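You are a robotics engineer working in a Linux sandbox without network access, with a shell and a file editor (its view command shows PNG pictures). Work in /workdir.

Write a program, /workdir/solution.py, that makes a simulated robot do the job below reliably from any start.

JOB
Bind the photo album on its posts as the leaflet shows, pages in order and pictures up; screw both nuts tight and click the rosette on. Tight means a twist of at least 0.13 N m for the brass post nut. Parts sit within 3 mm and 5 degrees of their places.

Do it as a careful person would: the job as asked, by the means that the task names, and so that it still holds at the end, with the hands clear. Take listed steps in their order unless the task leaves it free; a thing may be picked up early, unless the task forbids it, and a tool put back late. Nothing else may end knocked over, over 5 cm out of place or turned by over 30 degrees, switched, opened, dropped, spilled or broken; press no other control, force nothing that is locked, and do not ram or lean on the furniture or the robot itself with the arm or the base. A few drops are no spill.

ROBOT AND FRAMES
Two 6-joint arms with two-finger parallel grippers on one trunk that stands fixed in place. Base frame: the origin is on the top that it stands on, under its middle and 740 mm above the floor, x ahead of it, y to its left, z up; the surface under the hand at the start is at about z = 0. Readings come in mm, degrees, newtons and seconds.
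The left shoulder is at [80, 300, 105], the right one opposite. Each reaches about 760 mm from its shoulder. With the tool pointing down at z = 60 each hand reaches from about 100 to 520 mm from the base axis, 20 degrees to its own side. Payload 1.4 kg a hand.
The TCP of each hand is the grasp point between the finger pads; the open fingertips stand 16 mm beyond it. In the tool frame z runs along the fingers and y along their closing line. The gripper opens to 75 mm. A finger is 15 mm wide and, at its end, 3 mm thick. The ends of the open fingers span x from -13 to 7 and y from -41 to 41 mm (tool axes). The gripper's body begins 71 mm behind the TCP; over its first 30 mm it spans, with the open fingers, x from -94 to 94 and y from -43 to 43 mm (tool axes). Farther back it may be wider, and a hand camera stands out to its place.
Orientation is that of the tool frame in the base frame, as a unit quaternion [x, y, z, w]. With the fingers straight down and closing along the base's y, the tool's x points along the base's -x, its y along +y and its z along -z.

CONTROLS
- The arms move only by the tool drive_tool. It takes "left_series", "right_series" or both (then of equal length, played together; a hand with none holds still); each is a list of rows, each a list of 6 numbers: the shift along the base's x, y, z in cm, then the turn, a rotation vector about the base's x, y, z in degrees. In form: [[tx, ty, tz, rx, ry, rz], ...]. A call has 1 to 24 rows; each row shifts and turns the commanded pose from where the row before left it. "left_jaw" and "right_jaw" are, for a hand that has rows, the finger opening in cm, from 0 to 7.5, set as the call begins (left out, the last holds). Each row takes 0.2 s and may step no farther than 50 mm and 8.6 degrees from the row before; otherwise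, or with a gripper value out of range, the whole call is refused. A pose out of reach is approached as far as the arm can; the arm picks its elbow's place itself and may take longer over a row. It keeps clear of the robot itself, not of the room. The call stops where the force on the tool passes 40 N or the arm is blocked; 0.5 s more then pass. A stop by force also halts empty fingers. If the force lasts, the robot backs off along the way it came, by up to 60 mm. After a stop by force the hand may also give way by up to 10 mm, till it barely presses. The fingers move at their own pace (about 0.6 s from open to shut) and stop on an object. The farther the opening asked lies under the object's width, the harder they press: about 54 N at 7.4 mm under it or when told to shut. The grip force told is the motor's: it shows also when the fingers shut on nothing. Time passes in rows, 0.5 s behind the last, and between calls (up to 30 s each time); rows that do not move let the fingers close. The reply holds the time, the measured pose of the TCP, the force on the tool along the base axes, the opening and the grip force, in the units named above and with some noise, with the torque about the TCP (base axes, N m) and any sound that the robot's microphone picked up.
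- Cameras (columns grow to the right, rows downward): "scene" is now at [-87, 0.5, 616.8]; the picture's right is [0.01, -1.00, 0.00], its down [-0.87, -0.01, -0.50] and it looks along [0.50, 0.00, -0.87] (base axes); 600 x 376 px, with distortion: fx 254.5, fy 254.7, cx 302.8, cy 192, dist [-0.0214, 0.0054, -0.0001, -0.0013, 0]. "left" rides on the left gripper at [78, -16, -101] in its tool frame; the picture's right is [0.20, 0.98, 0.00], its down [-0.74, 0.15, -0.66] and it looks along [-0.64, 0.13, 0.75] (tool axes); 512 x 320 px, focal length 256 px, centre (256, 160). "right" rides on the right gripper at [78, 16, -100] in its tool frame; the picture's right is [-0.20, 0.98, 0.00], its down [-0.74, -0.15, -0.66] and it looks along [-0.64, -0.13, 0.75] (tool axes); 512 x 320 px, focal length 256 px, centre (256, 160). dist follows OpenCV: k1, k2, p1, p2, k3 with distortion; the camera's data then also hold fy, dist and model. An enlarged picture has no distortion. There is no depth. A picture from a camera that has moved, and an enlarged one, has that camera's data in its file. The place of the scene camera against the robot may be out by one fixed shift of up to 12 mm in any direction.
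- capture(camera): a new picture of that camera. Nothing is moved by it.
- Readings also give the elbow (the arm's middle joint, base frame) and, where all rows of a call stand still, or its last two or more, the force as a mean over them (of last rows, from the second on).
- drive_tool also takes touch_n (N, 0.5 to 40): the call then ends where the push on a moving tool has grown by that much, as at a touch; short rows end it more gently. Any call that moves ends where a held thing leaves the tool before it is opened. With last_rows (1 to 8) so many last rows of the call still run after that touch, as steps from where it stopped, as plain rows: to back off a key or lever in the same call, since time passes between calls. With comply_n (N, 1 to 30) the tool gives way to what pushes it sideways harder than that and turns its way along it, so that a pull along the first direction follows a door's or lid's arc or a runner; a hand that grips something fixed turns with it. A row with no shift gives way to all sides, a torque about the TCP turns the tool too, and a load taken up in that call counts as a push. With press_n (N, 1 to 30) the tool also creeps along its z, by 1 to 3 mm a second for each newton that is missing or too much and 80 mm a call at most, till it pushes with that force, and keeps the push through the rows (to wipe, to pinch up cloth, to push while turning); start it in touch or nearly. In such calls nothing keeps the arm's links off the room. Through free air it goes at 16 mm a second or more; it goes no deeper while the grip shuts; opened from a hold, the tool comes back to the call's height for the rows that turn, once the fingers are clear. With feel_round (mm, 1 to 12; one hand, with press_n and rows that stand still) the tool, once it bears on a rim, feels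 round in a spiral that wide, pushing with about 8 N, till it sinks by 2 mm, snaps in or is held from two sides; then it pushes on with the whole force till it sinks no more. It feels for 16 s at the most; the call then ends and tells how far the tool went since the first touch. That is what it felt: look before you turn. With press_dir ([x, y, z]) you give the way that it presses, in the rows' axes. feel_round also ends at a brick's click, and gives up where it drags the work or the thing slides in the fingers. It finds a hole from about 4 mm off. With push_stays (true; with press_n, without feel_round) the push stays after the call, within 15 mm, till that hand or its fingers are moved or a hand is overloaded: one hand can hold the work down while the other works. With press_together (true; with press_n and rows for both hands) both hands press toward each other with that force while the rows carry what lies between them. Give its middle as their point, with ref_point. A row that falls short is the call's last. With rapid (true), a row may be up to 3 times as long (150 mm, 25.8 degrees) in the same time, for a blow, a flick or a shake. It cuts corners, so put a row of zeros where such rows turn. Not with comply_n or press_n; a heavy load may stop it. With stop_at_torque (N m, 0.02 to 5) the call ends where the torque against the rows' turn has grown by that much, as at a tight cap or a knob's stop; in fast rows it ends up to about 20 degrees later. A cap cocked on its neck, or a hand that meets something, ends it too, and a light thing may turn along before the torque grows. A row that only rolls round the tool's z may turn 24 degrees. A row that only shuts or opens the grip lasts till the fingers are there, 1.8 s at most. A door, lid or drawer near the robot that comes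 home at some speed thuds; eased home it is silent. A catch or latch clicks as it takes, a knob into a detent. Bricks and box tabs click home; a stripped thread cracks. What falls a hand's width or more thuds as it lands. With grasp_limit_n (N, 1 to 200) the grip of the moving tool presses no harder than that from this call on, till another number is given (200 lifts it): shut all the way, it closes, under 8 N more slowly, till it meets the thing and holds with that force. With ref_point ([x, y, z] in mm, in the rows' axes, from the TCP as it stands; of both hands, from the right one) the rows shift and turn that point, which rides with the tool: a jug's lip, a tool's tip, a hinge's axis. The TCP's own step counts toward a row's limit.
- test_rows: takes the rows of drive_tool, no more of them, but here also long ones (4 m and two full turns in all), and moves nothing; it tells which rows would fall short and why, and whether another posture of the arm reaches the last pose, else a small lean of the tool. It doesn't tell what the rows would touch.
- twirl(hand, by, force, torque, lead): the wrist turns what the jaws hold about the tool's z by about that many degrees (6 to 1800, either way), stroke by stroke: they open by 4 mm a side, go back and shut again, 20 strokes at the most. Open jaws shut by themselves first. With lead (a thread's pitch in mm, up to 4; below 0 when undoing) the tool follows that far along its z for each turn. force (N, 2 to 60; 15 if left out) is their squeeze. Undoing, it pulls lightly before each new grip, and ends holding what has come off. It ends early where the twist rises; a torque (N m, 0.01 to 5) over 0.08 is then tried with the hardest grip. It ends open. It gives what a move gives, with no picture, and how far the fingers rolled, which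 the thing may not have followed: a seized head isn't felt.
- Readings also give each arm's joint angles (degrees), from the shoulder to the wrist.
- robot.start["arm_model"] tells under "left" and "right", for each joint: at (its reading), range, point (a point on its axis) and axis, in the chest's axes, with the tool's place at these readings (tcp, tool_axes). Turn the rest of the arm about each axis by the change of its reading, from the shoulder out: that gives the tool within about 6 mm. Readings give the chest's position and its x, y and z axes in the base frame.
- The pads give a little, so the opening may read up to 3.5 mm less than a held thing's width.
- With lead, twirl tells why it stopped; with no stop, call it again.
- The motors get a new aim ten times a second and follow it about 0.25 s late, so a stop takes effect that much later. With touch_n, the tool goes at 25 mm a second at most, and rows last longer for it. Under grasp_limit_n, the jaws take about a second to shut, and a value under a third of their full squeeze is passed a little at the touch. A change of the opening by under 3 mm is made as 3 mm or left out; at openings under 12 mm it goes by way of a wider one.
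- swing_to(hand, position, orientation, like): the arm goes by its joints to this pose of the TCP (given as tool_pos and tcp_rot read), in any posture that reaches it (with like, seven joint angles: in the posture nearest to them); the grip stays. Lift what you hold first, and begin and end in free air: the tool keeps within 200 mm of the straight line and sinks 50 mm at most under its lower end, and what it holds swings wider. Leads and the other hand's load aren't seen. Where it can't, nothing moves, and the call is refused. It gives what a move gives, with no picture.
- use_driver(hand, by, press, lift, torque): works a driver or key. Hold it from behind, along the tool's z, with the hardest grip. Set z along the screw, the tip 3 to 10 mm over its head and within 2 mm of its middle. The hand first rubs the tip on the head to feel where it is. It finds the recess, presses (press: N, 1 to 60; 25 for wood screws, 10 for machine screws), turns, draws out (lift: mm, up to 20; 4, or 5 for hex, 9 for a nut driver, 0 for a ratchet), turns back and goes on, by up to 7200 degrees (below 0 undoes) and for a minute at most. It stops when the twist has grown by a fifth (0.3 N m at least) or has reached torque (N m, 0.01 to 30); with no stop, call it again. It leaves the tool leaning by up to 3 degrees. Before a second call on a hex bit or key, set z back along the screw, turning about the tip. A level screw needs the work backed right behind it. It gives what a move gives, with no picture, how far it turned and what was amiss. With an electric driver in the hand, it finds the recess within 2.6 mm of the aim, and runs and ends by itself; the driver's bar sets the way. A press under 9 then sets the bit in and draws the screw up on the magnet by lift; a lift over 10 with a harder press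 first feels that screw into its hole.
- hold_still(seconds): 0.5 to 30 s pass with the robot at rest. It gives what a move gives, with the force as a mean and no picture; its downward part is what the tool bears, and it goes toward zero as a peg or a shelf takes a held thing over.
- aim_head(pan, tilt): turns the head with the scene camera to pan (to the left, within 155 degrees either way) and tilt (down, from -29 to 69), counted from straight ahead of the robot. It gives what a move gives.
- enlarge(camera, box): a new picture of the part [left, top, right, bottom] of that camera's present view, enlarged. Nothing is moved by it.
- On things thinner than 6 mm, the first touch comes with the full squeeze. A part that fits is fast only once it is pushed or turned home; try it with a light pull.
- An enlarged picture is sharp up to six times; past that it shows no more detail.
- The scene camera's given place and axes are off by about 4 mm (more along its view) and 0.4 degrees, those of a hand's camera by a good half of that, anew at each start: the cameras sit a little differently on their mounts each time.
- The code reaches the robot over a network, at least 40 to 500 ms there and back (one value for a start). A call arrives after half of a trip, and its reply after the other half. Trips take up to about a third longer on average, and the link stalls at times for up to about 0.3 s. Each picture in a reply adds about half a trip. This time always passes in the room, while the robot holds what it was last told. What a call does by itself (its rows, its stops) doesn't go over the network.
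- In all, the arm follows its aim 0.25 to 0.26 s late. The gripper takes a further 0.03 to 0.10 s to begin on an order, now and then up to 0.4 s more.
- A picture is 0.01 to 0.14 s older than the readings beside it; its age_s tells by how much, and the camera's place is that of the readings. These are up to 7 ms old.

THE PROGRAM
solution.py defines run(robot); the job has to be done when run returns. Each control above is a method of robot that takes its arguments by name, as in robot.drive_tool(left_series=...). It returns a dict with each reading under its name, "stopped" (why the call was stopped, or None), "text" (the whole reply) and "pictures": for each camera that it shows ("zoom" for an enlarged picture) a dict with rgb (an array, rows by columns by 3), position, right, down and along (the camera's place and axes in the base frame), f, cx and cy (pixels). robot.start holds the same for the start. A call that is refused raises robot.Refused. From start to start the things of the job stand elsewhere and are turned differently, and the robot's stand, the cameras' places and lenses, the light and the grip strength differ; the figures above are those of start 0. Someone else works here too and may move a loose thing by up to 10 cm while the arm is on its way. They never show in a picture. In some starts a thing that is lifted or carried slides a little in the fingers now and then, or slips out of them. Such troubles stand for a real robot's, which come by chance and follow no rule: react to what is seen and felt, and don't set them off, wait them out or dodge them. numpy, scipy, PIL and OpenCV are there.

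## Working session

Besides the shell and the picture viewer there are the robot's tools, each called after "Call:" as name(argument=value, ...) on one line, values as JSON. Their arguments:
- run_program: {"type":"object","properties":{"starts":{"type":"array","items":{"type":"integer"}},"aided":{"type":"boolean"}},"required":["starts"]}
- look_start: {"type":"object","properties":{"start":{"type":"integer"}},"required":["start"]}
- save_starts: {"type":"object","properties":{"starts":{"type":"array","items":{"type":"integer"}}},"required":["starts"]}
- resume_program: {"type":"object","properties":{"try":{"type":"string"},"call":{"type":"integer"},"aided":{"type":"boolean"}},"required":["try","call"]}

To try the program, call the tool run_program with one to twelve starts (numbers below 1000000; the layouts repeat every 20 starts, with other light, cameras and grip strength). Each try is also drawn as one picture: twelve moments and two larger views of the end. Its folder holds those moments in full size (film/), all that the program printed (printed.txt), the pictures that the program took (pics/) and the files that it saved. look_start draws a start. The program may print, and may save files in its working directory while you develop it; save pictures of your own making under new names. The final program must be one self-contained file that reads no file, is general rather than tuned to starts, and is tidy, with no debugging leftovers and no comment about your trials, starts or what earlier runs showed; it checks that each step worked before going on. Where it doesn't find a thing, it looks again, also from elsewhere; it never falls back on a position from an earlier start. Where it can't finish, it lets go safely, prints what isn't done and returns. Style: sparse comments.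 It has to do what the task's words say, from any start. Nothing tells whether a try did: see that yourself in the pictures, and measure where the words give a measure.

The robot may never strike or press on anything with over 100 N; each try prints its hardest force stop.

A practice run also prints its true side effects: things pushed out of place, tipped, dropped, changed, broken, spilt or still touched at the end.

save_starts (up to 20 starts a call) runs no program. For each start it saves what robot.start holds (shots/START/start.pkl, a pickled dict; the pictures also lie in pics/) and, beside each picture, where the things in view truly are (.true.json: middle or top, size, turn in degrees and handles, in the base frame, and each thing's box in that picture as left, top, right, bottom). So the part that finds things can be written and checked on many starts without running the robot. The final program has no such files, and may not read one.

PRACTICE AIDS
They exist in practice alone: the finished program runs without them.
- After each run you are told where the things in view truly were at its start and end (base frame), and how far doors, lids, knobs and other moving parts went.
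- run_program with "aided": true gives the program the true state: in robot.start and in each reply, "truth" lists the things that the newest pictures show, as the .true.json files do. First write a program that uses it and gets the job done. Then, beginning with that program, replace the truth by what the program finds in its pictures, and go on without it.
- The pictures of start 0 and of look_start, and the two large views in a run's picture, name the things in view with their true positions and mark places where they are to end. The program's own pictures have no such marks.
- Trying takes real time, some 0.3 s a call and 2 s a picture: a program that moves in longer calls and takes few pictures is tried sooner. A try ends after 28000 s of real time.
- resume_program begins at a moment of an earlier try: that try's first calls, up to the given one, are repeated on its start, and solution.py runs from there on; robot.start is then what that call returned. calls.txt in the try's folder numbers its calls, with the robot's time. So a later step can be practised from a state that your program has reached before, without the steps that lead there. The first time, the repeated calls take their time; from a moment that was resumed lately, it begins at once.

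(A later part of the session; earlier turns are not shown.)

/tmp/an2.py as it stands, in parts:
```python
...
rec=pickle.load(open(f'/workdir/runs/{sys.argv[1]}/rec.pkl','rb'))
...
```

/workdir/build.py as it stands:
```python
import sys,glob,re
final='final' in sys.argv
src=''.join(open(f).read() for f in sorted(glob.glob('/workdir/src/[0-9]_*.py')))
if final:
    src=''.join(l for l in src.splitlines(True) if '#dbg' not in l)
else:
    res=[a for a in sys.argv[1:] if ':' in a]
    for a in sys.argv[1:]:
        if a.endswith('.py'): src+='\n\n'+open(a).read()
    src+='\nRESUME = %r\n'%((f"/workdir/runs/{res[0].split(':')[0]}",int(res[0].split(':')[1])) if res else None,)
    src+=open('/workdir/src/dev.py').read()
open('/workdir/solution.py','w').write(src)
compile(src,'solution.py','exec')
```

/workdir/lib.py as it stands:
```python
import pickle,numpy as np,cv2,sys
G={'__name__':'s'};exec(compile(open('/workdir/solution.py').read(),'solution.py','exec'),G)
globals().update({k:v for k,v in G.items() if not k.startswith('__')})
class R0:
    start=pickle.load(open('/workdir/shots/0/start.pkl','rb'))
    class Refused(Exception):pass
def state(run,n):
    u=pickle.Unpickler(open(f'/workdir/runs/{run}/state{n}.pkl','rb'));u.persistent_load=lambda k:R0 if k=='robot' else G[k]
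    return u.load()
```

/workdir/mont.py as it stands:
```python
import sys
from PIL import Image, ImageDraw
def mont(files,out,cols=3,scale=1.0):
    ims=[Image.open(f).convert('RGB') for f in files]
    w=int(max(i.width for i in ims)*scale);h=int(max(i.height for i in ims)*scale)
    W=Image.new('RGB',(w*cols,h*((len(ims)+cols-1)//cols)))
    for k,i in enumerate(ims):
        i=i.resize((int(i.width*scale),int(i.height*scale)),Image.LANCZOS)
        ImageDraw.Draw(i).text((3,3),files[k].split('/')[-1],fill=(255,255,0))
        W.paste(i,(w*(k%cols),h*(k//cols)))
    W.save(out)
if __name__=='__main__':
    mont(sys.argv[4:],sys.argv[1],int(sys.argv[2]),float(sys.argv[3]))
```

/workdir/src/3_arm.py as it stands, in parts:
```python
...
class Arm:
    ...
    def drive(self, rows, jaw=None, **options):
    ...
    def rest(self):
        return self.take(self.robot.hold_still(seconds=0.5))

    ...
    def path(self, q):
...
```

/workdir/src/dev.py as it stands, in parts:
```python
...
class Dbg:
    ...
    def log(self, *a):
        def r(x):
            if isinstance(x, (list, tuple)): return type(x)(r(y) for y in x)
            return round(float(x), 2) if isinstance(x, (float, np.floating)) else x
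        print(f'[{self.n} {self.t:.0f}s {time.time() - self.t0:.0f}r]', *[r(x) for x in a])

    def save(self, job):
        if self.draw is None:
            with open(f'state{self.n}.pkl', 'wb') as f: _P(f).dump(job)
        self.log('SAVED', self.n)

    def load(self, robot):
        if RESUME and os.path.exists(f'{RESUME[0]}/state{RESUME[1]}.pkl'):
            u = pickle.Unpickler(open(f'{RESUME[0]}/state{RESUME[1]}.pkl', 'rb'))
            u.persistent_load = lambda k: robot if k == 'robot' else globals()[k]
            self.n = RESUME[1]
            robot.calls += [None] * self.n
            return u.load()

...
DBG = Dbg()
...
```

```bash
cd /workdir && cat /tmp/an2.py; sed -n '/^\[208/,/^\[242/p' runs/033_start26/log.txt | grep "cam \|locate\|refind" | cut -c1-160; grep "errors" runs/033_start26/log.txt | cut -c1-200; python3 - <<'E'
import pickle,numpy as np
np.set_printoptions(suppress=True,precision=1,linewidth=200)
c=pickle.load(open('/workdir/runs/033_start26/rec.pkl','rb'))
for i in list(range(209,214))+list(range(230,243)):
    n,kw,r=c[i]
    k=[k for k in kw if 'series' in k]
    print(i,n,k,np.array(kw[k[0]]).sum(0) if k else '',r.get('right_tool_pos'),r.get('right_joint angles'),r.get('right_force'))
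E
```

```text
import pickle,numpy as np,sys
sys.path.insert(0,'/workdir')
from lib import *
rec=pickle.load(open(f'/workdir/runs/{sys.argv[1]}/rec.pkl','rb'))
side=sys.argv[4] if len(sys.argv)>4 else 'left'
a=Arm(R0,side)
lo,hi=int(sys.argv[2]),int(sys.argv[3])
np.set_printoptions(precision=2,suppress=True,linewidth=200,formatter={'float':lambda v:f'{v:5.2f}'})
cmd=None
for n,c in enumerate(rec[1:],1):
    if c is None: continue
    name,kw,r=c
    if name!='drive_tool' or 'refused' in r: continue
    rows=kw.get(side+'_series')
    a.take(r)
    if not rows: continue
    if cmd is None or r['stopped']: cmd=a.reading.copy(); continue
    for row in np.array(rows): cmd=nudge(cmd,np.r_[row[:3]*10,np.radians(row[3:])])
    if lo<=n<=hi:
        qb=a.solve(cmd,a.q)
        print(n,len(rows),'off',between(a.reading,cmd)*DEG,'q',np.degrees(a.q).round(),'offq',None if qb is None else np.degrees(qb-a.q),[v for k,v in r.items() if 'allow' in k])
[211 190s 242r] locate left 0 (548, 0.77)
[211 190s 242r] cam left miss [-0.22  0.97 -0.54  0.07 -0.06  0.08] sd [0.31 0.59 0.55]
[213 192s 244r] locate right 0 (20, 0.05)
[213 192s 244r] locate right 4 (112, 0.25)
[213 192s 244r] refind yellow [ 1.8   4.75  0.75  0.06 -0.01  0.39] (25, 0.14) [0.0, 0.44]
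    self.refind(arm, thing)
  File "solution.py", line 1181, in refind
[233 220s 267r] locate left 0 (544, 0.77)
[233 220s 267r] cam left miss [ 0.11  0.29 -0.4   0.02 -0.1  -0.07] sd [0.3  0.56 0.55]
[238 229s 273r] locate right 0 (217, 0.48)
[238 229s 273r] cam right miss [-1.09 -2.47  0.58  0.06 -0.93  0.09] sd [0.75 0.64 0.79]
[238 229s 273r] refind yellow [ 1.94 -0.38 -0.03 -0.35  0.07  0.36] (162, 0.85) [1.0, 1.0]
[240 231s 275r] locate right 0 (310, 0.67)
[240 231s 275r] cam right miss [-1.86 -0.6  -0.27 -0.21  0.17 -0.12] sd [0.33 0.27 0.41]
[240 231s 275r] refind yellow [-0.98 -0.15 -0.07  0.11  0.   -0.43] (188, 0.88) [1.0, 0.76]
[38 40s 46r] errors left [-0.49 -0.61  0.06 -2.46 -2.17 -1.32] [-17.2    8.39  -1.19] [-5.2   0.69  3.64] [ 3.72  0.   -2.16] cast [-0.07  0.06]
[51 62s 60r] errors right [ 0.11  0.6   0.77  4.27  1.37 -2.04] [9.81 4.95 1.38] [-1.83 -0.5  -1.66] [ 2.59  0.61 -0.31] cast [-0.02  0.04]
209 drive_tool ['left_series'] [ -9.9   2.1   3.1 -26.   -6.3  28. ] [279.1, -28.2, 181.9] [47.8, 0.9, 0.0, 92.8, 58.7, 76.5, -25.4] [-0.9, -1.8, -0.7]
210 hold_still []  [279.2, -28.2, 181.9] [47.8, 0.9, 0.0, 92.8, 58.7, 76.5, -25.4] [-0.3, -0.2, -1.6]
211 capture []  None None None
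212 drive_tool ['right_series'] [23.4  1.3 -7.6  1.4 -2.7 12.3] [515.3, -14.0, 106.6] [27.9, 55.4, 0.0, 28.7, 75.4, 63.9, -57.2] [-5.8, -2.2, -2.2]
213 capture []  None None None
230 drive_tool ['left_series'] [ 17.5 -14.6  -0.1   0.    0.  -60.4] [98.9, -528.6, 149.7] [-80.2, -14.9, 0.0, 111.3, 66.2, 90.3, 0.1] [-0.4, -1.2, 0.7]
231 drive_tool ['left_series'] [ -2.9  -2.8  -1.9 -12.4  -4.6 -81.2] [98.9, -528.5, 149.6] [-80.2, -14.9, 0.0, 111.3, 66.2, 90.3, 0.2] [0.7, -1.0, 0.3]
232 hold_still []  [98.9, -528.5, 149.6] [-80.2, -14.9, 0.0, 111.3, 66.2, 90.3, 0.2] [0.1, -1.8, -0.1]
233 capture []  None None None
234 drive_tool ['right_series'] [17.7 15.  -0.3  0.3  0.1 60.3] [273.3, -377.3, 146.1] [-20.1, -15.4, 0.0, 112.5, 66.3, 89.9, 0.8] [-1.4, 0.8, -2.4]
235 drive_tool ['right_series'] [ 24.   36.2  -4.1  10.  -15.2 109.1] [534.4, -7.4, 114.9] [27.5, 57.8, 0.0, 23.5, 73.9, 63.8, -57.8] [-5.9, -2.1, -2.8]
236 drive_tool ['right_series'] [-2.1 -0.8 -0.9 -2.3  5.  -0.3] [541.6, -2.0, 112.7] [27.6, 57.8, 0.0, 24.6, 70.9, 63.6, -57.7] [-6.3, -2.3, -2.6]
237 drive_tool ['right_series'] [-2.8 -1.3 -0.7 -3.3  6.4 -0.5] [508.7, -16.1, 98.2] [27.9, 54.7, 0.0, 31.8, 75.0, 63.5, -56.8] [-9.0, -3.1, -5.2]
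238 capture []  None None None
239 drive_tool ['right_series'] [ 0.6  0.3 -3.7 -0.2 -0.3  0.3] [478.2, -32.6, 57.3] [27.8, 53.3, 0.0, 42.6, 75.3, 63.5, -57.0] [5.1, 1.9, 9.3]
240 capture []  None None None
241 drive_tool ['right_series'] [ 3.7  2.  -1.4  4.7 -9.4 -0. ] [499.2, -18.1, 52.3] [28.0, 51.3, 0.0, 48.3, 64.2, 63.3, -55.3] [-4.3, -3.8, 18.9]
242 drive_tool ['right_series'] [0. 0. 0. 0. 0. 0.] [532.9, -8.3, 52.3] [27.9, 52.4, 0.0, 47.6, 56.7, 65.1, -57.9] [-3.8, -5.0, 9.9]
```

```bash
cd /workdir && python3 /tmp/an2.py 033_start26 200 243 right | cut -c1-170; python3 /tmp/an2.py 033_start20 140 156 right | cut -c1-170; python3 - <<'E'
import pickle,numpy as np
c=pickle.load(open('/workdir/runs/033_start26/rec.pkl','rb'))
print(c[0]['arm_model']['right'])
print([c[i][2]['time_s'] for i in range(234,243) if 'time_s' in c[i][2]],[len(c[i][1].get('right_series',[])) for i in range(234,243)])
E
```

```text
212 8 off [-3.40 -1.55 -6.18 -0.83  0.60  0.46] q [28.00 55.00 29.00 75.00 64.00 -57.00] offq [ 0.10 -0.63  2.44 -0.52  0.23 -0.58] [[10.0, -60.0]]
217 2 off [ 0.83  0.50 -2.52 -0.34 -0.33  0.72] q [28.00 51.00 35.00 74.00 64.00 -57.00] offq [ 0.14  0.19  0.19 -0.16  0.22 -0.75] [[10.0, -60.0]]
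218 12 off [ 0.81 -2.40 -3.14 -0.31  0.37  0.04] q [19.00 -15.00 112.00 66.00 90.00 -0.00] offq [-0.54  0.31  0.52 -0.43  0.03 -0.48] [[120.0, -130.0]]
219 7 off [ 0.07 -2.08 -0.36  0.14  0.26 -0.15] q [-20.00 -15.00 112.00 66.00 90.00 -0.00] offq [-0.60  0.49 -0.27  0.12 -0.16 -0.36] [[120.0, -130.0]]
221 10 off [ 0.97 -0.23 -2.98  0.60 -0.10  0.19] q [-80.00 -15.00 111.00 66.00 90.00  0.00] offq [ 0.07  0.54  0.18 -0.13 -0.23 -0.06] [[130.0, -130.0]]
234 10 off [ 4.03 -1.82 -1.81 -0.00  0.14  1.11] q [-20.00 -15.00 112.00 66.00 90.00  1.00] offq [-0.06  1.08 -0.41 -0.50 -0.19 -1.07] [[120.0, -130.0]]
235 17 off [-16.66 -9.34 -11.17 -2.54  4.65  0.72] q [28.00 58.00 24.00 74.00 64.00 -58.00] offq [ 0.01  1.47 -1.79  5.89 -0.06 -0.74] [[0.0, -60.0]]
236 2 off [-44.55 -22.27 -18.33 -5.83 11.09  0.23] q [28.00 58.00 25.00 71.00 64.00 -58.00] offq [ 0.16 -0.45  2.14 10.98  0.02 -0.15] [[0.0, -60.0]]
237 3 off [-39.54 -21.10 -11.00 -5.56  9.75  0.24] q [28.00 55.00 32.00 75.00 64.00 -57.00] offq [ 0.03  0.53  0.12 10.72  0.17 -0.28] [[10.0, -60.0]]
239 4 off [-2.98 -1.82 -6.90 -1.16  1.03  0.38] q [28.00 53.00 43.00 75.00 64.00 -57.00] offq [ 0.18  1.11 -0.63  1.15  0.42 -0.42] [[40.0, -60.0]]
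241 7 off [13.04  3.27 -15.45 -0.11 -2.78  1.52] q [28.00 51.00 48.00 64.00 63.00 -55.00] offq [ 0.06  1.73  0.45 -3.64  0.90 -2.08] [[180.0, -60.0]]
242 2 off [-20.66 -6.53 -15.45 -1.85  5.63  0.03] q [28.00 52.00 48.00 57.00 65.00 -58.00] offq [ 0.16  0.63  1.15  3.86 -0.90  0.52] [[180.0, -60.0]]
243 2 off [-8.86 -6.03 -8.35 -1.57  2.63 -0.37] q [28.00 53.00 48.00 59.00 64.00 -58.00] offq [-0.04  0.33  0.74  1.86  0.30  0.32] [[180.0, -60.0]]
140 5 off [ 0.17  3.47  2.15 -0.91 -0.45  0.15] q [44.00 32.00 70.00 79.00 88.00 -48.00] offq [ 0.75  0.91 -1.81  1.07  0.94  0.56] [[170.0, -70.0]]
143 6 off [ 0.38  3.64 -0.15 -0.31 -0.15 -0.03] q [21.00 50.00 38.00 85.00 71.00 -70.00] offq [ 0.49  0.63 -1.09  0.29  0.41  0.57] [[10.0, -40.0]]
145 5 off [ 0.41  3.15  1.47 -0.06 -0.25 -0.22] q [20.00 53.00 44.00 77.00 70.00 -71.00] offq [ 0.46  0.14 -0.53  0.01  0.22  0.60] [[30.0, -40.0]]
147 4 off [ 2.19  3.39  2.65 -0.17 -0.45 -0.29] q [20.00 52.00 50.00 72.00 70.00 -71.00] offq [ 0.35  0.50 -1.49  0.36  0.32  0.71] [[50.0, -40.0]]
148 2 off [ 1.60  2.34  0.64 -0.46  0.00 -0.20] q [20.00 52.00 49.00 72.00 70.00 -70.00] offq [ 0.33  1.11 -2.18  1.14  0.52  0.46] [[40.0, -40.0]]
149 2 off [ 0.41  2.10  0.63 -0.48  0.02  0.06] q [20.00 53.00 48.00 72.00 70.00 -70.00] offq [ 0.48  0.83 -1.62  0.94  0.60  0.39] [[40.0, -40.0]]
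150 2 off [ 0.52  2.55  0.72 -0.52 -0.25  0.02] q [20.00 53.00 48.00 73.00 70.00 -70.00] offq [ 0.40  0.36 -0.84  0.24  0.59  0.35] [[40.0, -40.0]]
151 2 off [ 0.82  2.25  1.02 -0.52 -0.25  0.02] q [20.00 53.00 48.00 73.00 70.00 -70.00] offq [ 0.40  0.36 -0.93  0.34  0.59  0.35] [[40.0, -40.0]]
152 4 off [ 0.04  3.11  2.02 -0.50 -0.26  0.10] q [20.00 54.00 42.00 78.00 70.00 -70.00] offq [ 0.56  0.39 -1.22  0.61  0.59  0.30] [[20.0, -40.0]]
153 4 off [ 1.20  3.80  4.08 -0.42 -0.42 -0.14] q [20.00 49.00 42.00 83.00 70.00 -71.00] offq [ 0.56  0.96 -2.66  1.22  0.65  0.74] [[10.0, -40.0]]
154 7 off [ 1.50  2.71  1.04 -0.55 -0.83 -0.38] q [36.00 18.00 88.00 63.00 72.00 -54.00] offq [ 0.64  0.16 -0.55 -0.27  1.18  0.84] [[180.0, -60.0]]
{'at': [0.21, 24.88, 0.0, 72.76, 81.93, 89.77, 0.51], 'range': [[-148.0, 173.0], [-88.0, 118.0], [0.0, 0.0], [2.0, 175.0], [-88.0, 88.0], [2.0, 178.0], [-118.0, 118.0]], 'point': [[60.0, -300.0, -40.9], [80.0, -299.9, 0.0], [80.0, -299.9, 0.0], [191.1, -299.5, 239.5], [441.9, -298.6, 266.4], [481.9, -298.5, 192.7], [442.7, -298.5, 157.1]], 'axis': [[0.0, 0.0, 1.0], [-0.0036, 1.0, 0.0], [0.0, 0.0, 0.0], [-0.0036, 1.0, 0.0], [-0.0036, 1.0, 0.0], [-1.0, -0.0036, -0.0075], [0.0075, 0.0041, -1.0]], 'slides': [False, False, False, False, False, False, False], 'tcp': [399.7, -297.7, 25.8], 'tool_axes': [[-1.0, 0.0054, -0.0075], [0.0053, 1.0, 0.0041], [0.0075, 0.0041, -1.0]]}
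[222.6, 226.6, 227.6, 229.0, 230.6, 232.7, 238.5] [10, 17, 2, 3, 0, 4, 0, 7, 2]
```

```bash
cd /workdir && python3 - <<'E'
import pickle,numpy as np
np.set_printoptions(suppress=True,precision=2,linewidth=200)
c=pickle.load(open('/workdir/runs/033_start26/rec.pkl','rb'))
for i in (212,217,234,235,236,237,239,241,242,243,244,245):
    n,kw,r=c[i]
    print(i,n,r.get('right_force'),r.get('right_torque'),r.get('right_finger_gap'),r.get('right_elbow'),r['time_s'],r.get('heard'),[(t['centre'],t['tilt']) for t in r.get('truth',[]) if 'yellow al' in t['name']])
print(np.array(c[235][1]['right_series']))
print(c[235][2]['text'][:300])
E
ls runs/033_start26/film | head -20; ls runs/033_start26/pics | sed -n '1,400p' | grep -E "^(0?21[0-9]|0?23[0-9]|0?24[0-9]).*png" | tr '\n' ' '
```

```text
212 drive_tool [-5.8, -2.2, -2.2] [0.0, -0.03, -0.03] 75.0 [270.0, -189.1, 255.1] 192.3 None [([515.0, -8.0, 23.0], 0)]
217 drive_tool [5.6, 2.8, 1.7] [0.02, 0.04, 0.01] 75.0 [259.9, -195.2, 269.9] 198.9 None [([515.0, -8.0, 23.0], 0)]
234 drive_tool [-1.4, 0.8, -2.4] [-0.01, 0.0, 0.02] 75.0 [13.0, -283.1, 360.0] 222.6 None [([515.0, -8.0, 23.0], 0)]
235 drive_tool [-5.9, -2.1, -2.8] [0.2, -0.41, -0.06] 75.0 [276.1, -186.9, 245.8] 226.6 None [([515.0, -8.0, 23.0], 0)]
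236 drive_tool [-6.3, -2.3, -2.6] [0.57, -1.15, -0.01] 75.0 [276.1, -186.9, 245.8] 227.6 None [([515.0, -8.0, 23.0], 0)]
237 drive_tool [-9.0, -3.1, -5.2] [0.55, -0.98, -0.02] 75.0 [268.0, -190.0, 258.0] 229.0 None [([515.0, -8.0, 23.0], 0)]
239 drive_tool [5.1, 1.9, 9.3] [-0.05, -0.24, -0.09] 75.0 [265.0, -191.8, 263.1] 230.6 None [([515.0, -8.0, 23.0], 0)]
241 drive_tool [-4.3, -3.8, 18.9] [-0.22, -0.4, -0.21] 74.5 [259.1, -194.1, 270.1] 232.7 None [([538.0, 7.0, 22.0], 4)]
242 drive_tool [-3.8, -5.0, 9.9] [-0.05, -0.36, -0.05] 18.3 [262.1, -193.0, 265.8] 238.5 None [([554.0, 17.0, 18.0], 32)]
243 drive_tool [-5.3, -2.6, 3.4] [0.0, -0.16, 0.01] 74.5 [263.1, -192.0, 264.8] 239.9 None [([558.0, 18.0, 14.0], 22)]
244 hold_still [-3.9, -4.0, 4.8] [-0.01, -0.16, -0.01] 74.5 [263.1, -192.0, 264.8] 240.9 None [([558.0, 18.0, 14.0], 22)]
245 drive_tool [-3.6, -2.9, 4.8] [-0.02, -0.15, -0.01] 74.5 [263.1, -192.0, 264.8] 244.1 None [([558.0, 18.0, 14.0], 22)]
[[ 1.19  0.33  0.45  0.27 -0.25  3.53]
 [ 2.4   0.81  0.77  0.4  -0.44  6.9 ]
 [ 2.4   1.04  0.62  0.39 -0.51  6.89]
 [ 2.38  1.27  0.46  0.38 -0.59  6.89]
 [ 2.33  1.51  0.3   0.39 -0.67  6.88]
 [ 2.24  1.74  0.15  0.4  -0.75  6.87]
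 [ 2.13  1.98 -0.01  0.43 -0.83  6.86]
 [ 1.98  2.21 -0.16  0.47 -0.9   6.85]
 [ 1.8   2.42 -0.3   0.51 -0.98  6.83]
 [ 1.6   2.62 -0.45  0.57 -1.05  6.82]
 [ 1.36  2.8  -0.58  0.64 -1.12  6.8 ]
 [ 1.1   2.96 -0.71  0.72 -1.18  6.78]
 [ 0.81  3.1  -0.84  0.8  -1.24  6.76]
 [ 0.51  3.2  -0.95  0.9  -1.29  6.74]
 [ 0.18  3.27 -1.06  1.   -1.33  6.72]
 [-0.16  3.31 -1.15  1.11 -1.36  6.69]
 [-0.21  1.66 -0.61  0.6  -0.69  3.34]]
time_s: 226.6
left_tool_pos: [248.2, 353.6, 129.0]
left_tcp_rot: [0.493, 0.842, -0.135, 0.171]
left_force: [0.4, -0.2, 0.5]
left_torque: [0.03, 0.02, 0.04]
left_finger_gap: 75.0
left_grip_force: 0.0
left_joint angles: [-24.9, -15.1, 0.0, 116.1, 80.7, 64.9, -85.9]
left_elbow: [15.9, 280.0, 359.9]
rig
00_0s.png
01_16s.png
02_35s.png
03_64s.png
04_81s.png
05_106s.png
06_129s.png
07_162s.png
08_192s.png
09_240s.png
10_284s.png
11_335s.png
210_zoom.png 212_zoom.png 213_zoom.png 215_zoom.png 216_zoom.png 218_zoom.png 219_zoom.png 233_zoom.png 234_zoom.png 237_left.png 240_right.png 
```

```bash
cd /workdir && cat > solution.py <<'E'
def run(robot):
    robot.capture(camera='scene')
    robot.capture(camera='right')
    robot.capture(camera='left')
E
```

```text
(no output)
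```

Call:
resume_program(try="033_start26", call=236)

```text
start 26: the program ran to its end; ended at 228 s after 3 calls; force stops 0; side effects: none; picture: runs/034_start26/film.png
truly, at the start (base frame, mm): blue album page middle [341.0, 382.0, 23.0], turned -90.0 degrees; brown spacer strip middle [255.0, -8.0, 21.0], turned -90.0 degrees; yellow album page middle [515.0, -8.0, 23.0], turned -90.0 degrees; brown spacer strip middle [305.0, -8.0, 21.0], turned -90.0 degrees; pink album page middle [515.0, 382.0, 23.0], turned -90.0 degrees; brown spacer strip middle [355.0, -8.0, 21.0], turned -90.0 degrees; green album page middle [254.0, 382.0, 23.0], turned -90.0 degrees; brown spacer strip middle [455.0, 187.0, 21.0], turned -90.0 degrees; orange album page middle [428.0, -8.0, 23.0], turned -90.0 degrees; brown spacer strip middle [505.0, 187.0, 21.0], turned -90.0 degrees; teal front cover middle [428.0, 382.0, 24.0], turned -90.0 degrees; brass post nut middle [91.0, 82.0, 7.0], turned 12.0 degrees; brass post nut middle [239.0, 256.0, 16.0], turned 104.0 degrees; red rosette stud middle [175.0, 58.0, 6.0], turned 102.0 degrees; letter w block middle [418.0, -257.0, 21.0], turned -91.0 degrees; letter t block middle [344.0, -257.0, 21.0], turned -87.0 degrees
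truly, at the end (base frame, mm): blue album page middle [350.0, 188.0, 18.0], turned -90.0 degrees; brown spacer strip middle [369.0, 188.0, 19.0], turned -90.0 degrees; yellow album page middle [515.0, -8.0, 23.0], turned -90.0 degrees; brown spacer strip middle [305.0, -8.0, 21.0], turned -90.0 degrees; pink album page middle [515.0, 382.0, 23.0], turned -90.0 degrees; brown spacer strip middle [355.0, -8.0, 21.0], turned -90.0 degrees; green album page middle [254.0, 382.0, 23.0], turned -90.0 degrees; brown spacer strip middle [455.0, 187.0, 21.0], turned -90.0 degrees; orange album page middle [428.0, -8.0, 23.0], turned -90.0 degrees; brown spacer strip middle [505.0, 187.0, 21.0], turned -90.0 degrees; teal front cover middle [428.0, 382.0, 24.0], turned -90.0 degrees; brass post nut middle [91.0, 82.0, 7.0], turned 12.0 degrees; brass post nut middle [239.0, 256.0, 16.0], turned 104.0 degrees; red rosette stud middle [175.0, 58.0, 6.0], turned 102.0 degrees; letter e block middle [418.0, -182.0, 21.0], turned -93.0 degrees; red ribbon spool middle [254.0, 539.0, 32.0], turned 0.0 degrees
```

View /workdir/runs/034_start26/film.png

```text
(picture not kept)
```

```bash
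cd /workdir && ls runs/034_start26/pics runs/034_start26/film | tr '\n' ' ' | tail -c 600; python3 - <<'E'
import cv2,glob,numpy as np
f=sorted(glob.glob('/workdir/runs/034_start26/film/*'))[-1]
a=cv2.imread(f);print(a.shape)
p=sorted(glob.glob('/workdir/runs/034_start26/pics/*.png'))[-3:]
ims=[cv2.imread(x) for x in p]
h,w=a.shape[:2]
A=cv2.resize(a[:h//2,w//2:w*7//8],(640,500),interpolation=cv2.INTER_CUBIC)
s=[i for i,x in zip(ims,p) if 'scene' in x][0]
B=cv2.resize(s[0:200,290:546],(640,500),interpolation=cv2.INTER_CUBIC)
cv2.imwrite('/tmp/m.png',np.hstack([A,B]))
E
```

```text
runs/034_start26/film: 00_0s.png 01_16s.png 02_35s.png 03_57s.png 04_75s.png 05_92s.png 06_106s.png 07_129s.png 08_152s.png 09_181s.png 10_216s.png 11_228s.png  runs/034_start26/pics: 268_scene.json 268_scene.png 269_right.json 269_right.png 270_left.json 270_left.png (400, 640, 3)
```

View /tmp/m.png

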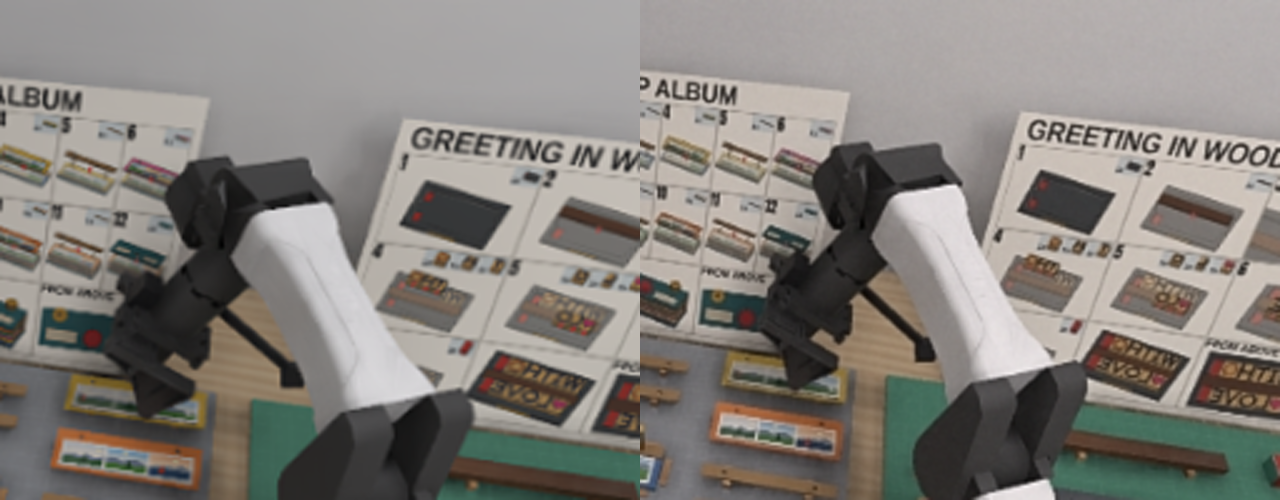

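```bash
cd /workdir && python3 mont.py /tmp/m.png 2 1.25 runs/034_start26/pics/270_left.png runs/034_start26/pics/269_right.png
```

```text
(no output)
```

View /tmp/m.png

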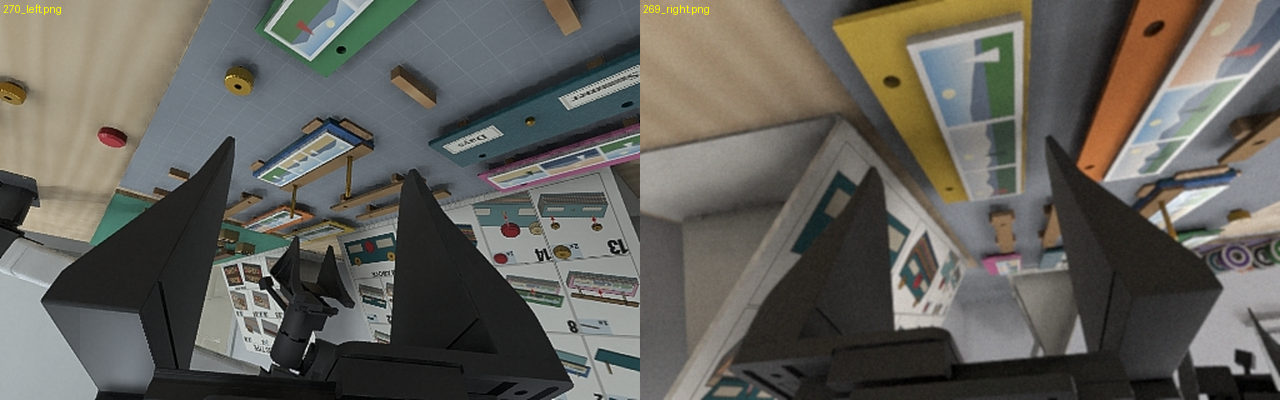

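```bash
cd /workdir && cat > solution.py <<'E'
import numpy as np
def run(robot):
    robot.enlarge(camera='left', box=[160,180,340,310])
    robot.enlarge(camera='scene', box=[330,40,470,150])
    def show(r): print(r['right_tool_pos'],r['right_joint angles'],r['right_force'],r['right_torque'],r['right_finger_gap'])
    show(robot.hold_still(seconds=2))
    show(robot.drive_tool(right_series=[[0]*6]*3,right_jaw=2))
    for i in range(4):
        show(robot.drive_tool(right_series=[[0,-1,0,0,0,0],[0]*6]))
E
```

```text
(no output)
```

Call:
resume_program(try="033_start26", call=236)

```text
start 26: the program ran to its end; ended at 235 s after 8 calls; force stops 1, the hardest at 40 N; side effects: none; picture: runs/035_start26/film.png
truly, at the start (base frame, mm): blue album page middle [341.0, 382.0, 23.0], turned -90.0 degrees; brown spacer strip middle [255.0, -8.0, 21.0], turned -90.0 degrees; yellow album page middle [515.0, -8.0, 23.0], turned -90.0 degrees; brown spacer strip middle [305.0, -8.0, 21.0], turned -90.0 degrees; pink album page middle [515.0, 382.0, 23.0], turned -90.0 degrees; brown spacer strip middle [355.0, -8.0, 21.0], turned -90.0 degrees; green album page middle [254.0, 382.0, 23.0], turned -90.0 degrees; brown spacer strip middle [455.0, 187.0, 21.0], turned -90.0 degrees; orange album page middle [428.0, -8.0, 23.0], turned -90.0 degrees; brown spacer strip middle [505.0, 187.0, 21.0], turned -90.0 degrees; teal front cover middle [428.0, 382.0, 24.0], turned -90.0 degrees; brass post nut middle [91.0, 82.0, 7.0], turned 12.0 degrees; brass post nut middle [239.0, 256.0, 16.0], turned 104.0 degrees; red rosette stud middle [175.0, 58.0, 6.0], turned 102.0 degrees; letter w block middle [418.0, -257.0, 21.0], turned -91.0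 degrees; letter t block middle [344.0, -257.0, 21.0], turned -87.0 degrees
truly, at the end (base frame, mm): blue album page middle [350.0, 188.0, 18.0], turned -90.0 degrees; brown spacer strip middle [369.0, 188.0, 19.0], turned -90.0 degrees; yellow album page middle [515.0, -8.0, 23.0], turned -90.0 degrees; brown spacer strip middle [305.0, -8.0, 21.0], turned -90.0 degrees; pink album page middle [515.0, 382.0, 23.0], turned -90.0 degrees; brown spacer strip middle [355.0, -8.0, 21.0], turned -90.0 degrees; green album page middle [254.0, 382.0, 23.0], turned -90.0 degrees; brown spacer strip middle [455.0, 187.0, 21.0], turned -90.0 degrees; orange album page middle [428.0, -8.0, 23.0], turned -90.0 degrees; brown spacer strip middle [505.0, 187.0, 21.0], turned -90.0 degrees; teal front cover middle [428.0, 382.0, 24.0], turned -90.0 degrees; brass post nut middle [91.0, 82.0, 7.0], turned 12.0 degrees; brass post nut middle [239.0, 256.0, 16.0], turned 104.0 degrees; red rosette stud middle [175.0, 58.0, 6.0], turned 102.0 degrees; letter e block middle [418.0, -182.0, 21.0], turned -93.0 degrees; red ribbon spool middle [254.0, 539.0, 32.0], turned 0.0 degrees
[539.3, -3.9, 79.6] [27.6, 59.3, 0.0, 28.5, 69.1, 63.8, -57.7] [-6.5, -3.9, -5.1] [0.0, 0.1, 0.02] 75.0
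[542.2, -1.6, 87.0] [27.7, 58.5, 0.0, 28.7, 68.1, 63.8, -57.7] [-0.2, 0.3, -0.2] [0.01, 0.01, 0.01] 20.6
[539.8, -15.2, 82.2] [26.6, 56.0, 0.0, 34.3, 66.7, 63.7, -58.6] [7.8, 2.8, 1.6] [-0.08, 0.06, -0.1] 20.6
[540.8, -23.7, 81.7] [25.7, 54.3, 0.0, 37.5, 65.5, 63.4, -59.6] [1.0, 1.2, -0.4] [-0.04, 0.01, -0.03] 20.6
[540.7, -33.8, 81.9] [24.7, 52.4, 0.0, 41.0, 64.4, 63.0, -60.6] [6.3, 1.6, 1.7] [-0.05, 0.05, -0.06] 20.6
[539.7, -42.8, 81.7] [23.8, 50.7, 0.0, 44.0, 63.5, 62.6, -61.6] [6.7, 2.7, 1.3] [-0.03, 0.0, -0.03] 20.6
```

```bash
cd /workdir && head -c 900 runs/035_start26/printed.txt; python3 mont.py /tmp/m.png 2 1.0 runs/035_start26/pics/*zoom.png
```

```text
[539.3, -3.9, 79.6] [27.6, 59.3, 0.0, 28.5, 69.1, 63.8, -57.7] [-6.5, -3.9, -5.1] [0.0, 0.1, 0.02] 75.0
[542.2, -1.6, 87.0] [27.7, 58.5, 0.0, 28.7, 68.1, 63.8, -57.7] [-0.2, 0.3, -0.2] [0.01, 0.01, 0.01] 20.6
[539.8, -15.2, 82.2] [26.6, 56.0, 0.0, 34.3, 66.7, 63.7, -58.6] [7.8, 2.8, 1.6] [-0.08, 0.06, -0.1] 20.6
[540.8, -23.7, 81.7] [25.7, 54.3, 0.0, 37.5, 65.5, 63.4, -59.6] [1.0, 1.2, -0.4] [-0.04, 0.01, -0.03] 20.6
[540.7, -33.8, 81.9] [24.7, 52.4, 0.0, 41.0, 64.4, 63.0, -60.6] [6.3, 1.6, 1.7] [-0.05, 0.05, -0.06] 20.6
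[539.7, -42.8, 81.7] [23.8, 50.7, 0.0, 44.0, 63.5, 62.6, -61.6] [6.7, 2.7, 1.3] [-0.03, 0.0, -0.03] 20.6
```

View /tmp/m.png

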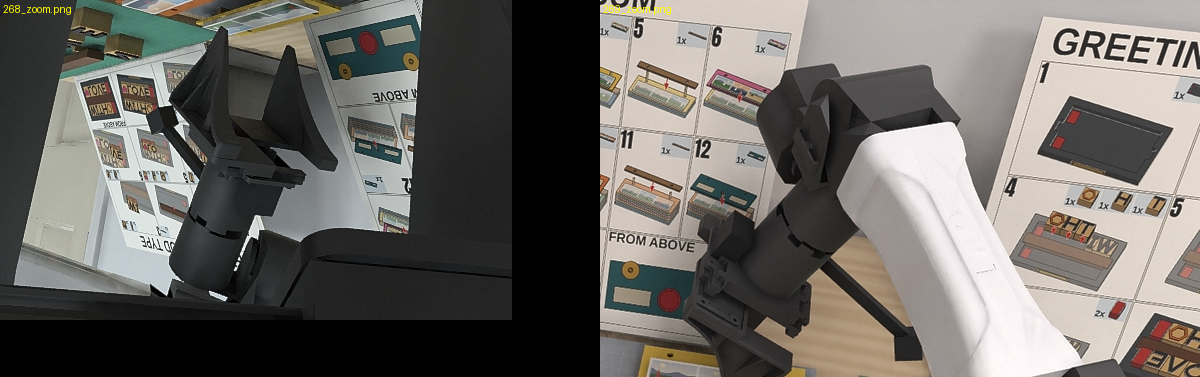

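```bash
cd /workdir && cat > /tmp/mine.py <<'E'
import pickle,numpy as np,glob,sys
np.set_printoptions(suppress=True,precision=1,linewidth=200)
rows=[]
for f in sorted(glob.glob('/workdir/runs/033_*/rec.pkl')):
    c=pickle.load(open(f,'rb'))
    for i,x in enumerate(c[1:],1):
        if not x or 'left_torque' not in x[2]: continue
        r=x[2]
        for s in ('left','right'):
            if x[0]=='drive_tool' and s+'_series' not in x[1]: continue
            q=np.array(r[s+'_joint angles'])[[0,1,3,4,5,6]]
            rows.append((int(f.split('start')[1][:2]),i,s=='right',*q,np.linalg.norm(r[s+'_torque'][:2]),np.linalg.norm(r[s+'_force']),r[s+'_tool_pos'][2]))
rows=np.array(rows);np.save('/tmp/rows.npy',rows)
print(rows[(rows[:,9]>0.45)])
for side in (0,1):
    m=rows[(rows[:,2]==side)&(rows[:,6]>72)&(rows[:,7]<76)]
    u=np.unique((m[:,6:9]/4).round()*4,axis=0)
    print(side,[tuple(int(v) for v in x) for x in u])
E
python3 /tmp/mine.py
```

```text
[[ 20.   93.    0.   36.7  39.5  73.9  79.7  82.7 -52.9   0.7  20.1  35.3]
 [ 20.   96.    0.   36.6  40.3  73.5  80.3  82.6 -53.2   1.   27.9  32.5]
 [ 20.   99.    0.   36.8  40.6  73.2  81.8  81.8 -53.1   1.1  28.3  33.9]
 [ 24.  945.    0.   14.3   3.1 137.6  45.2  57.6  74.1   0.6   5.1  27.8]
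 [ 24.  946.    0.   14.3   3.1 137.6  45.2  57.6  74.1   0.6   6.2  27.8]
 [ 26.  235.    1.   27.5  57.8  23.5  73.9  63.8 -57.8   0.5   6.9 114.9]
 [ 26.  236.    1.   27.6  57.8  24.6  70.9  63.6 -57.7   1.3   7.2 112.7]
 [ 26.  237.    1.   27.9  54.7  31.8  75.   63.5 -56.8   1.1  10.8  98.2]
 [ 26.  241.    1.   28.   51.3  48.3  64.2  63.3 -55.3   0.5  19.8  52.3]
 [ 30.  293.    0.   17.6  11.8 108.7  64.7 102.3 -74.1   0.5  19.6  65.3]
 [ 31.  675.    1.  100.3  -2.6 149.8  39.  125.1 -76.    1.1   8.7  11.9]
 [ 31.  676.    1.  100.1  -2.8 150.   38.5 125.1 -76.4   0.7   5.8  11.6]
 [ 33.  199.    1.   51.7  39.8  65.4  57.3  77.7 -33.5   0.6  26.6  60.5]
 [ 33.  344.    0.   39.9  30.   85.   67.   84.8 -50.8   0.5  20.6  42.9]
 [ 33.  347.    0.   40.   30.2  84.6  68.6  83.7 -50.9   0.6  21.5  43.7]
 [ 33.  998.    0.   44.2  21.1  92.4  64.   88.8 -62.4   0.5  22.5  66.9]
 [ 34.  101.    0.   33.7  31.9  86.6  72.4  84.7 -55.3   0.8  27.7  30.9]
 [ 34.  104.    0.   33.8  31.9  86.6  73.8  83.8 -55.3   0.8  27.9  32.6]
 [ 37.  317.    0.   38.5  36.3  75.6  76.8  82.7 -49.6   0.7  21.9  45.6]
 [ 37.  320.    0.   38.7  36.   76.1  77.6  82.1 -49.2   0.8  25.3  47. ]
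 [ 38.  265.    0.   26.4  22.7  96.8  68.4  86.1 -61.8   0.6  20.6  42.5]
 [ 38.  519.    0.   29.9  15.8  99.6  66.6  92.  -57.9   0.5  17.6  70.2]]
0 [(72, 48, -100), (72, 64, -64), (72, 64, -56), (76, 64, -100), (76, 64, -96), (76, 64, -88), (76, 64, -84), (76, 64, -68), (76, 64, -56), (76, 72, -64), (80, 60, -112), (80, 60, -80), (80, 64, -92), (80, 64, -88), (80, 64, -84), (80, 64, -80), (80, 64, -76), (80, 64, -68), (80, 64, -64), (80, 64, -56), (80, 68, -68), (80, 72, -64), (84, 60, -96), (84, 60, -80), (84, 64, -104), (84, 64, -96), (84, 64, -92), (84, 64, -88), (84, 64, -84), (84, 64, -80), (84, 64, -76), (84, 64, -72), (84, 68, -108), (84, 68, -88), (84, 72, -64), (88, 64, -116)]
1 [(72, 64, -72), (72, 64, -56), (72, 72, -72), (72, 72, -64), (72, 72, -56), (72, 72, -36), (72, 72, -32), (72, 76, -40), (72, 76, -36), (76, 64, -56), (76, 72, -72), (76, 72, -68), (76, 72, -64), (76, 72, -56), (76, 72, -40), (76, 72, -36), (76, 76, -40), (76, 76, -36), (80, 60, -72), (80, 64, -64), (80, 68, -68), (80, 72, -64), (80, 72, -40), (84, 64, -72), (84, 72, -72), (84, 72, -68), (84, 72, -64)]
```

```bash
cd /workdir && cat > /tmp/e16.py <<'E'
def run(robot):
    job = DBG.load(robot)
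    arm=job.arms[1]
    arm.rest()
    for q in [(-20,-15,112,66,90,0),(27.5,45,45,80,64,-58),(27.5,48,38,80,64,-58),(27.5,52,30,80,64,-58),(27.5,55,24,80,64,-58),(27.5,58,22,80,64,-58),(27.5,58,22,84,64,-58),(27.5,58,26,82,64,-58),(27.5,50,40,80,64,-58),(-20,-15,112,66,90,0),(27.5,59,22,80,64,-58),(27.5,50,40,80,64,-58)]:
        r=arm.drive(arm.rows(arm.path(np.radians(q))))
        r2=arm.rest()
        DBG.log(q,np.degrees(arm.q)-q,arm.reading[:3,3],r['right_force'],r['right_torque'],r2['right_torque'],r['stopped'])
E
python3 build.py 033_start26:219 /tmp/e16.py
```

```text
(no output)
```

Call:
resume_program(try="033_start26", call=219)

```text
start 26: the program ran to its end; ended at 240 s after 25 calls; force stops 6, the hardest at 40 N; side effects: none; picture: runs/036_start26/film.png
truly, at the start (base frame, mm): blue album page middle [341.0, 382.0, 23.0], turned -90.0 degrees; brown spacer strip middle [255.0, -8.0, 21.0], turned -90.0 degrees; yellow album page middle [515.0, -8.0, 23.0], turned -90.0 degrees; brown spacer strip middle [305.0, -8.0, 21.0], turned -90.0 degrees; pink album page middle [515.0, 382.0, 23.0], turned -90.0 degrees; brown spacer strip middle [355.0, -8.0, 21.0], turned -90.0 degrees; green album page middle [254.0, 382.0, 23.0], turned -90.0 degrees; brown spacer strip middle [455.0, 187.0, 21.0], turned -90.0 degrees; orange album page middle [428.0, -8.0, 23.0], turned -90.0 degrees; brown spacer strip middle [505.0, 187.0, 21.0], turned -90.0 degrees; teal front cover middle [428.0, 382.0, 24.0], turned -90.0 degrees; brass post nut middle [91.0, 82.0, 7.0], turned 12.0 degrees; brass post nut middle [239.0, 256.0, 16.0], turned 104.0 degrees; red rosette stud middle [175.0, 58.0, 6.0], turned 102.0 degrees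; letter w block middle [418.0, -257.0, 21.0], turned -91.0 degrees; letter t block middle [344.0, -257.0, 21.0], turned -87.0 degrees
truly, at the end (base frame, mm): blue album page middle [350.0, 188.0, 18.0], turned -90.0 degrees; brown spacer strip middle [369.0, 188.0, 19.0], turned -90.0 degrees; yellow album page middle [515.0, -8.0, 23.0], turned -90.0 degrees; brown spacer strip middle [305.0, -8.0, 21.0], turned -90.0 degrees; pink album page middle [515.0, 382.0, 23.0], turned -90.0 degrees; brown spacer strip middle [355.0, -8.0, 21.0], turned -90.0 degrees; green album page middle [254.0, 382.0, 23.0], turned -90.0 degrees; brown spacer strip middle [455.0, 187.0, 21.0], turned -90.0 degrees; orange album page middle [428.0, -8.0, 23.0], turned -90.0 degrees; brown spacer strip middle [505.0, 187.0, 21.0], turned -90.0 degrees; teal front cover middle [428.0, 382.0, 24.0], turned -90.0 degrees; brass post nut middle [91.0, 82.0, 7.0], turned 12.0 degrees; brass post nut middle [239.0, 256.0, 16.0], turned 104.0 degrees; red rosette stud middle [175.0, 58.0, 6.0], turned 102.0 degrees; red ribbon spool middle [254.0, 539.0, 32.0], turned 0.0 degrees; yellow ribbon spool middle [171.0, 539.0, 32.0], turned 0.0 degrees
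row 2 (right hand): the force on the tool passed its limit at 40 N (the readings are from after the stop); the commanded pose is now the measured one
 real 18s
```

```bash
cd /workdir && cut -c1-230 runs/036_start26/log.txt
```

```text
[222 207s 173r] (-20, -15, 112, 66, 90, 0) [-0.2  0.  -0.1 -0.2  0.1 -0.1] [ 277.2 -380.   147.7] [1.4, 1.0, -1.9] [-0.04, 0.0, 0.0] [-0.04, -0.03, -0.01] None
[224 212s 176r] (27.5, 45, 45, 80, 64, -58) [ 0.2  0.  -0.7 -0.9  0.3  1. ] [463.1 -44.7 114.6] [4.0, 2.2, 1.1] [0.07, -0.1, 0.0] [0.08, -0.14, 0.0] None
[226 214s 177r] (27.5, 48, 38, 80, 64, -58) [ 0.   0.  -0.5 -2.3 -0.1 -0.2] [487.9 -32.8 123.8] [-8.7, -2.8, -3.7] [0.2, -0.42, -0.03] [0.16, -0.37, -0.02] None
[228 216s 178r] (27.5, 52, 30, 80, 64, -58) [ 0.  -1.   2.1 -4.4 -0.1 -0.2] [509.  -21.8 128.1] [-2.3, -0.1, -4.2] [0.32, -0.66, 0.0] [0.36, -0.71, 0.0] None
[230 218s 179r] (27.5, 55, 24, 80, 64, -58) [  0.    1.3   4.6 -10.    0.1  -0.1] [538.   -7.4 106.3] [-8.2, -3.3, -6.2] [0.68, -1.37, 0.02] [-0.01, 0.09, 0.03] None
[231 220s 180r]    reply right stopped in row 2 (right hand): the force on the tool passed its limit at 40 N (the readings are from after the stop); the commanded pose is now the measured one {'stops so far': '2, the hardest at 40
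[232 221s 180r] (27.5, 58, 22, 80, 64, -58) [ 0.  -2.6  6.5 -9.3 -0.1 -0.1] [535.8  -8.1 114. ] [-4.3, -2.4, -4.4] [0.03, -0.02, 0.0] [-0.02, 0.03, 0.0] stopped in row 2 (right hand): the force on the tool passed its limit at 40 N
[233 222s 181r]    reply right stopped in row 3 (right hand): the force on the tool passed its limit at 40 N (the readings are from after the stop); the commanded pose is now the measured one {'stops so far': '3, the hardest at 40
[234 223s 182r] (27.5, 58, 22, 84, 64, -58) [  0.   -0.2   6.2 -13.5  -0.1  -0.1] [537.1  -7.5  93.7] [-9.8, -4.7, -6.9] [0.05, -0.05, 0.0] [0.02, -0.05, -0.02] stopped in row 3 (right hand): the force on the tool passed its limit
[235 224s 182r]    reply right stopped in row 2 (right hand): the force on the tool passed its limit at 40 N (the readings are from after the stop); the commanded pose is now the measured one {'stops so far': '4, the hardest at 40
[236 225s 183r] (27.5, 58, 26, 82, 64, -58) [ -0.1  -0.1   3.1 -11.7  -0.3  -0.1] [535.4  -7.9  87.8] [5.8, 2.3, 0.7] [-0.03, 0.01, 0.0] [-0.01, 0.06, -0.02] stopped in row 2 (right hand): the force on the tool passed its limit at
[237 226s 183r]    reply right None {'stops so far': '4, the hardest at 40 N'}
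[238 227s 184r] (27.5, 50, 40, 80, 64, -58) [-0.2 -0.3  0.1 -2.1 -0.3 -0.2] [481.  -37.8  97. ] [3.9, 2.7, 0.3] [0.16, -0.31, -0.03] [0.12, -0.23, 0.03] None
[239 231s 186r]    reply right None {'stops so far': '4, the hardest at 40 N'}
[240 232s 186r] (-20, -15, 112, 66, 90, 0) [-2.2  0.1 -0.2  1.7 -2.  -1.7] [ 268.9 -380.2  147.3] [1.1, -1.1, 1.8] [0.04, -0.03, 0.03] [0.01, 0.02, 0.04] None
[241 236s 188r]    reply right None {'stops so far': '4, the hardest at 40 N'}
[242 237s 188r] (27.5, 59, 22, 80, 64, -58) [ -0.3  -0.7   1.9 -11.   -0.1   0.5] [552.1  -2.2 115. ] [-5.9, -2.7, -2.3] [0.24, -0.41, -0.03] [0.45, -0.86, -0.01] None
[243 239s 189r]    reply right stopped in row 2 (right hand): the force on the tool passed its limit at 40 N (the readings are from after the stop); the commanded pose is now the measured one {'stops so far': '5, the hardest at 40
[244 240s 190r] (27.5, 50, 40, 80, 64, -58) [ -0.2   9.8 -10.9 -11.6  -0.1   0.5] [542.1  -6.9  72.5] [-8.1, -3.7, -6.6] [0.0, 0.02, 0.0] [0.02, 0.0, -0.01] stopped in row 2 (right hand): the force on the tool passed its limit at 
```

```bash
cd /workdir && python3 - <<'E'
import numpy as np
np.set_printoptions(suppress=True,precision=2,linewidth=200)
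r=np.load('/tmp/rows.npy')
m=r[r[:,5]<41]
m=m[np.argsort(m[:,5])]
for x in m[:34]: print(x[:3].astype(int),x[3:9].round().astype(int),x[9].round(2),end=' | ')
print(len(m))
E
grep -n "grips yellow" runs/033_start38/log.txt runs/033_start34/log.txt | cut -c1-120; python3 /tmp/an2.py 033_start38 150 175 right | cut -c1-150
```

```text
[ 26 235   1] [ 28  58  24  74  64 -58] 0.46 | [ 20 184   1] [ 52  57  24  88  80 -39] 0.06 | [ 26 236   1] [ 28  58  25  71  64 -58] 1.28 | [ 38 152   0] [ 28  58  25  82  64 -58] 0.06 | [ 26 212   1] [ 28  55  29  75  64 -57] 0.03 | [ 38 161   0] [ 27  61  29  75  63 -58] 0.04 | [ 34 156   1] [ 24  56  29  82  64 -63] 0.05 | [ 20 210   1] [ 52  54  30  85  80 -38] 0.02 | [ 20 209   1] [ 52  54  30  84  80 -39] 0.05 | [ 20 195   1] [ 52  54  30  84  80 -39] 0.01 | [ 20 197   1] [ 52  54  30  84  79 -39] 0.0 | [ 26 214   1] [ 28  55  30  73  64 -57] 0.17 | [ 20 208   1] [ 52  54  30  84  80 -38] 0.05 | [ 20 196   1] [ 52  54  30  84  80 -39] 0.0 | [ 26 216   1] [ 28  55  31  74  64 -57] 0.14 | [ 38 162   0] [ 27  55  31  79  63 -58] 0.06 | [ 20 236   1] [ 52  54  31  84  80 -39] 0.02 | [ 20 223   1] [ 53  54  31  84  80 -39] 0.0 | [ 20 234   1] [ 52  54  31  84  80 -39] 0.04 | [ 20 235   1] [ 52  54  31  84  80 -39] 0.02 | [ 20 222   1] [ 53  54  31  84  80 -39] 0.01 | [ 20 221   1] [ 53  54  31  84  80 -39] 0.04 | [ 26 237   1] [ 28  55  32  75  64 -57] 1.12 | [ 33 207   1] [ 53  53  32  82  82 -34] 0.06 | [ 39 366   0] [ 52  53  32  80  84 -41] 0.19 | [ 39 374   0] [ 51  53  33  80  83 -41] 0.2 | [ 34 164   1] [ 24  53  33  79  64 -63] 0.06 | [ 20 249   1] [ 53  53  33  83  80 -38] 0.0 | [ 33 209   1] [ 53  53  33  82  81 -34] 0.04 | [ 23 463   0] [ 24  53  33  84  71 -65] 0.01 | [ 20 247   1] [ 53  53  33  83  80 -38] 0.07 | [ 20 248   1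] [ 53  53  33  83  80 -38] 0.03 | [ 26 247   1] [ 28  53  33  75  64 -57] 0.08 | [ 20 181   1] [ 52  53  34  82  80 -39] 0.08 | 73
runs/033_start38/log.txt:137:[149 176s 186r] grips yellow left 2.32 [ 0.   31.29 12.21] 90.0 28.0 75
runs/033_start34/log.txt:144:[152 172s 198r] grips yellow right -5.51 [ 0.   -9.29 12.21] -90.0 28.0 75
150 8 off [-0.51 -0.58  0.46 -0.20  0.26 -0.86] q [32.00 -15.00 112.00 66.00 90.00 -0.00] offq [ 0.05  0.23 -0.29  0.54  0.37  0.91] [[130.0, -130.0]]
151 9 off [-0.71  1.85  2.28  0.44  0.08 -0.18] q [-20.00 -15.00 112.00 66.00 90.00  0.00] offq [ 0.23 -0.05 -0.54  0.70 -0.24  0.45] [[120.0, -130.0]
164 16 off [-1.39  3.73  0.50  0.05  0.01  0.12] q [44.00  6.00 89.00 65.00 75.00 -31.00] offq [ 0.63  0.26 -0.30 -0.06  0.05  0.41] [[160.0, -90.0]]
```

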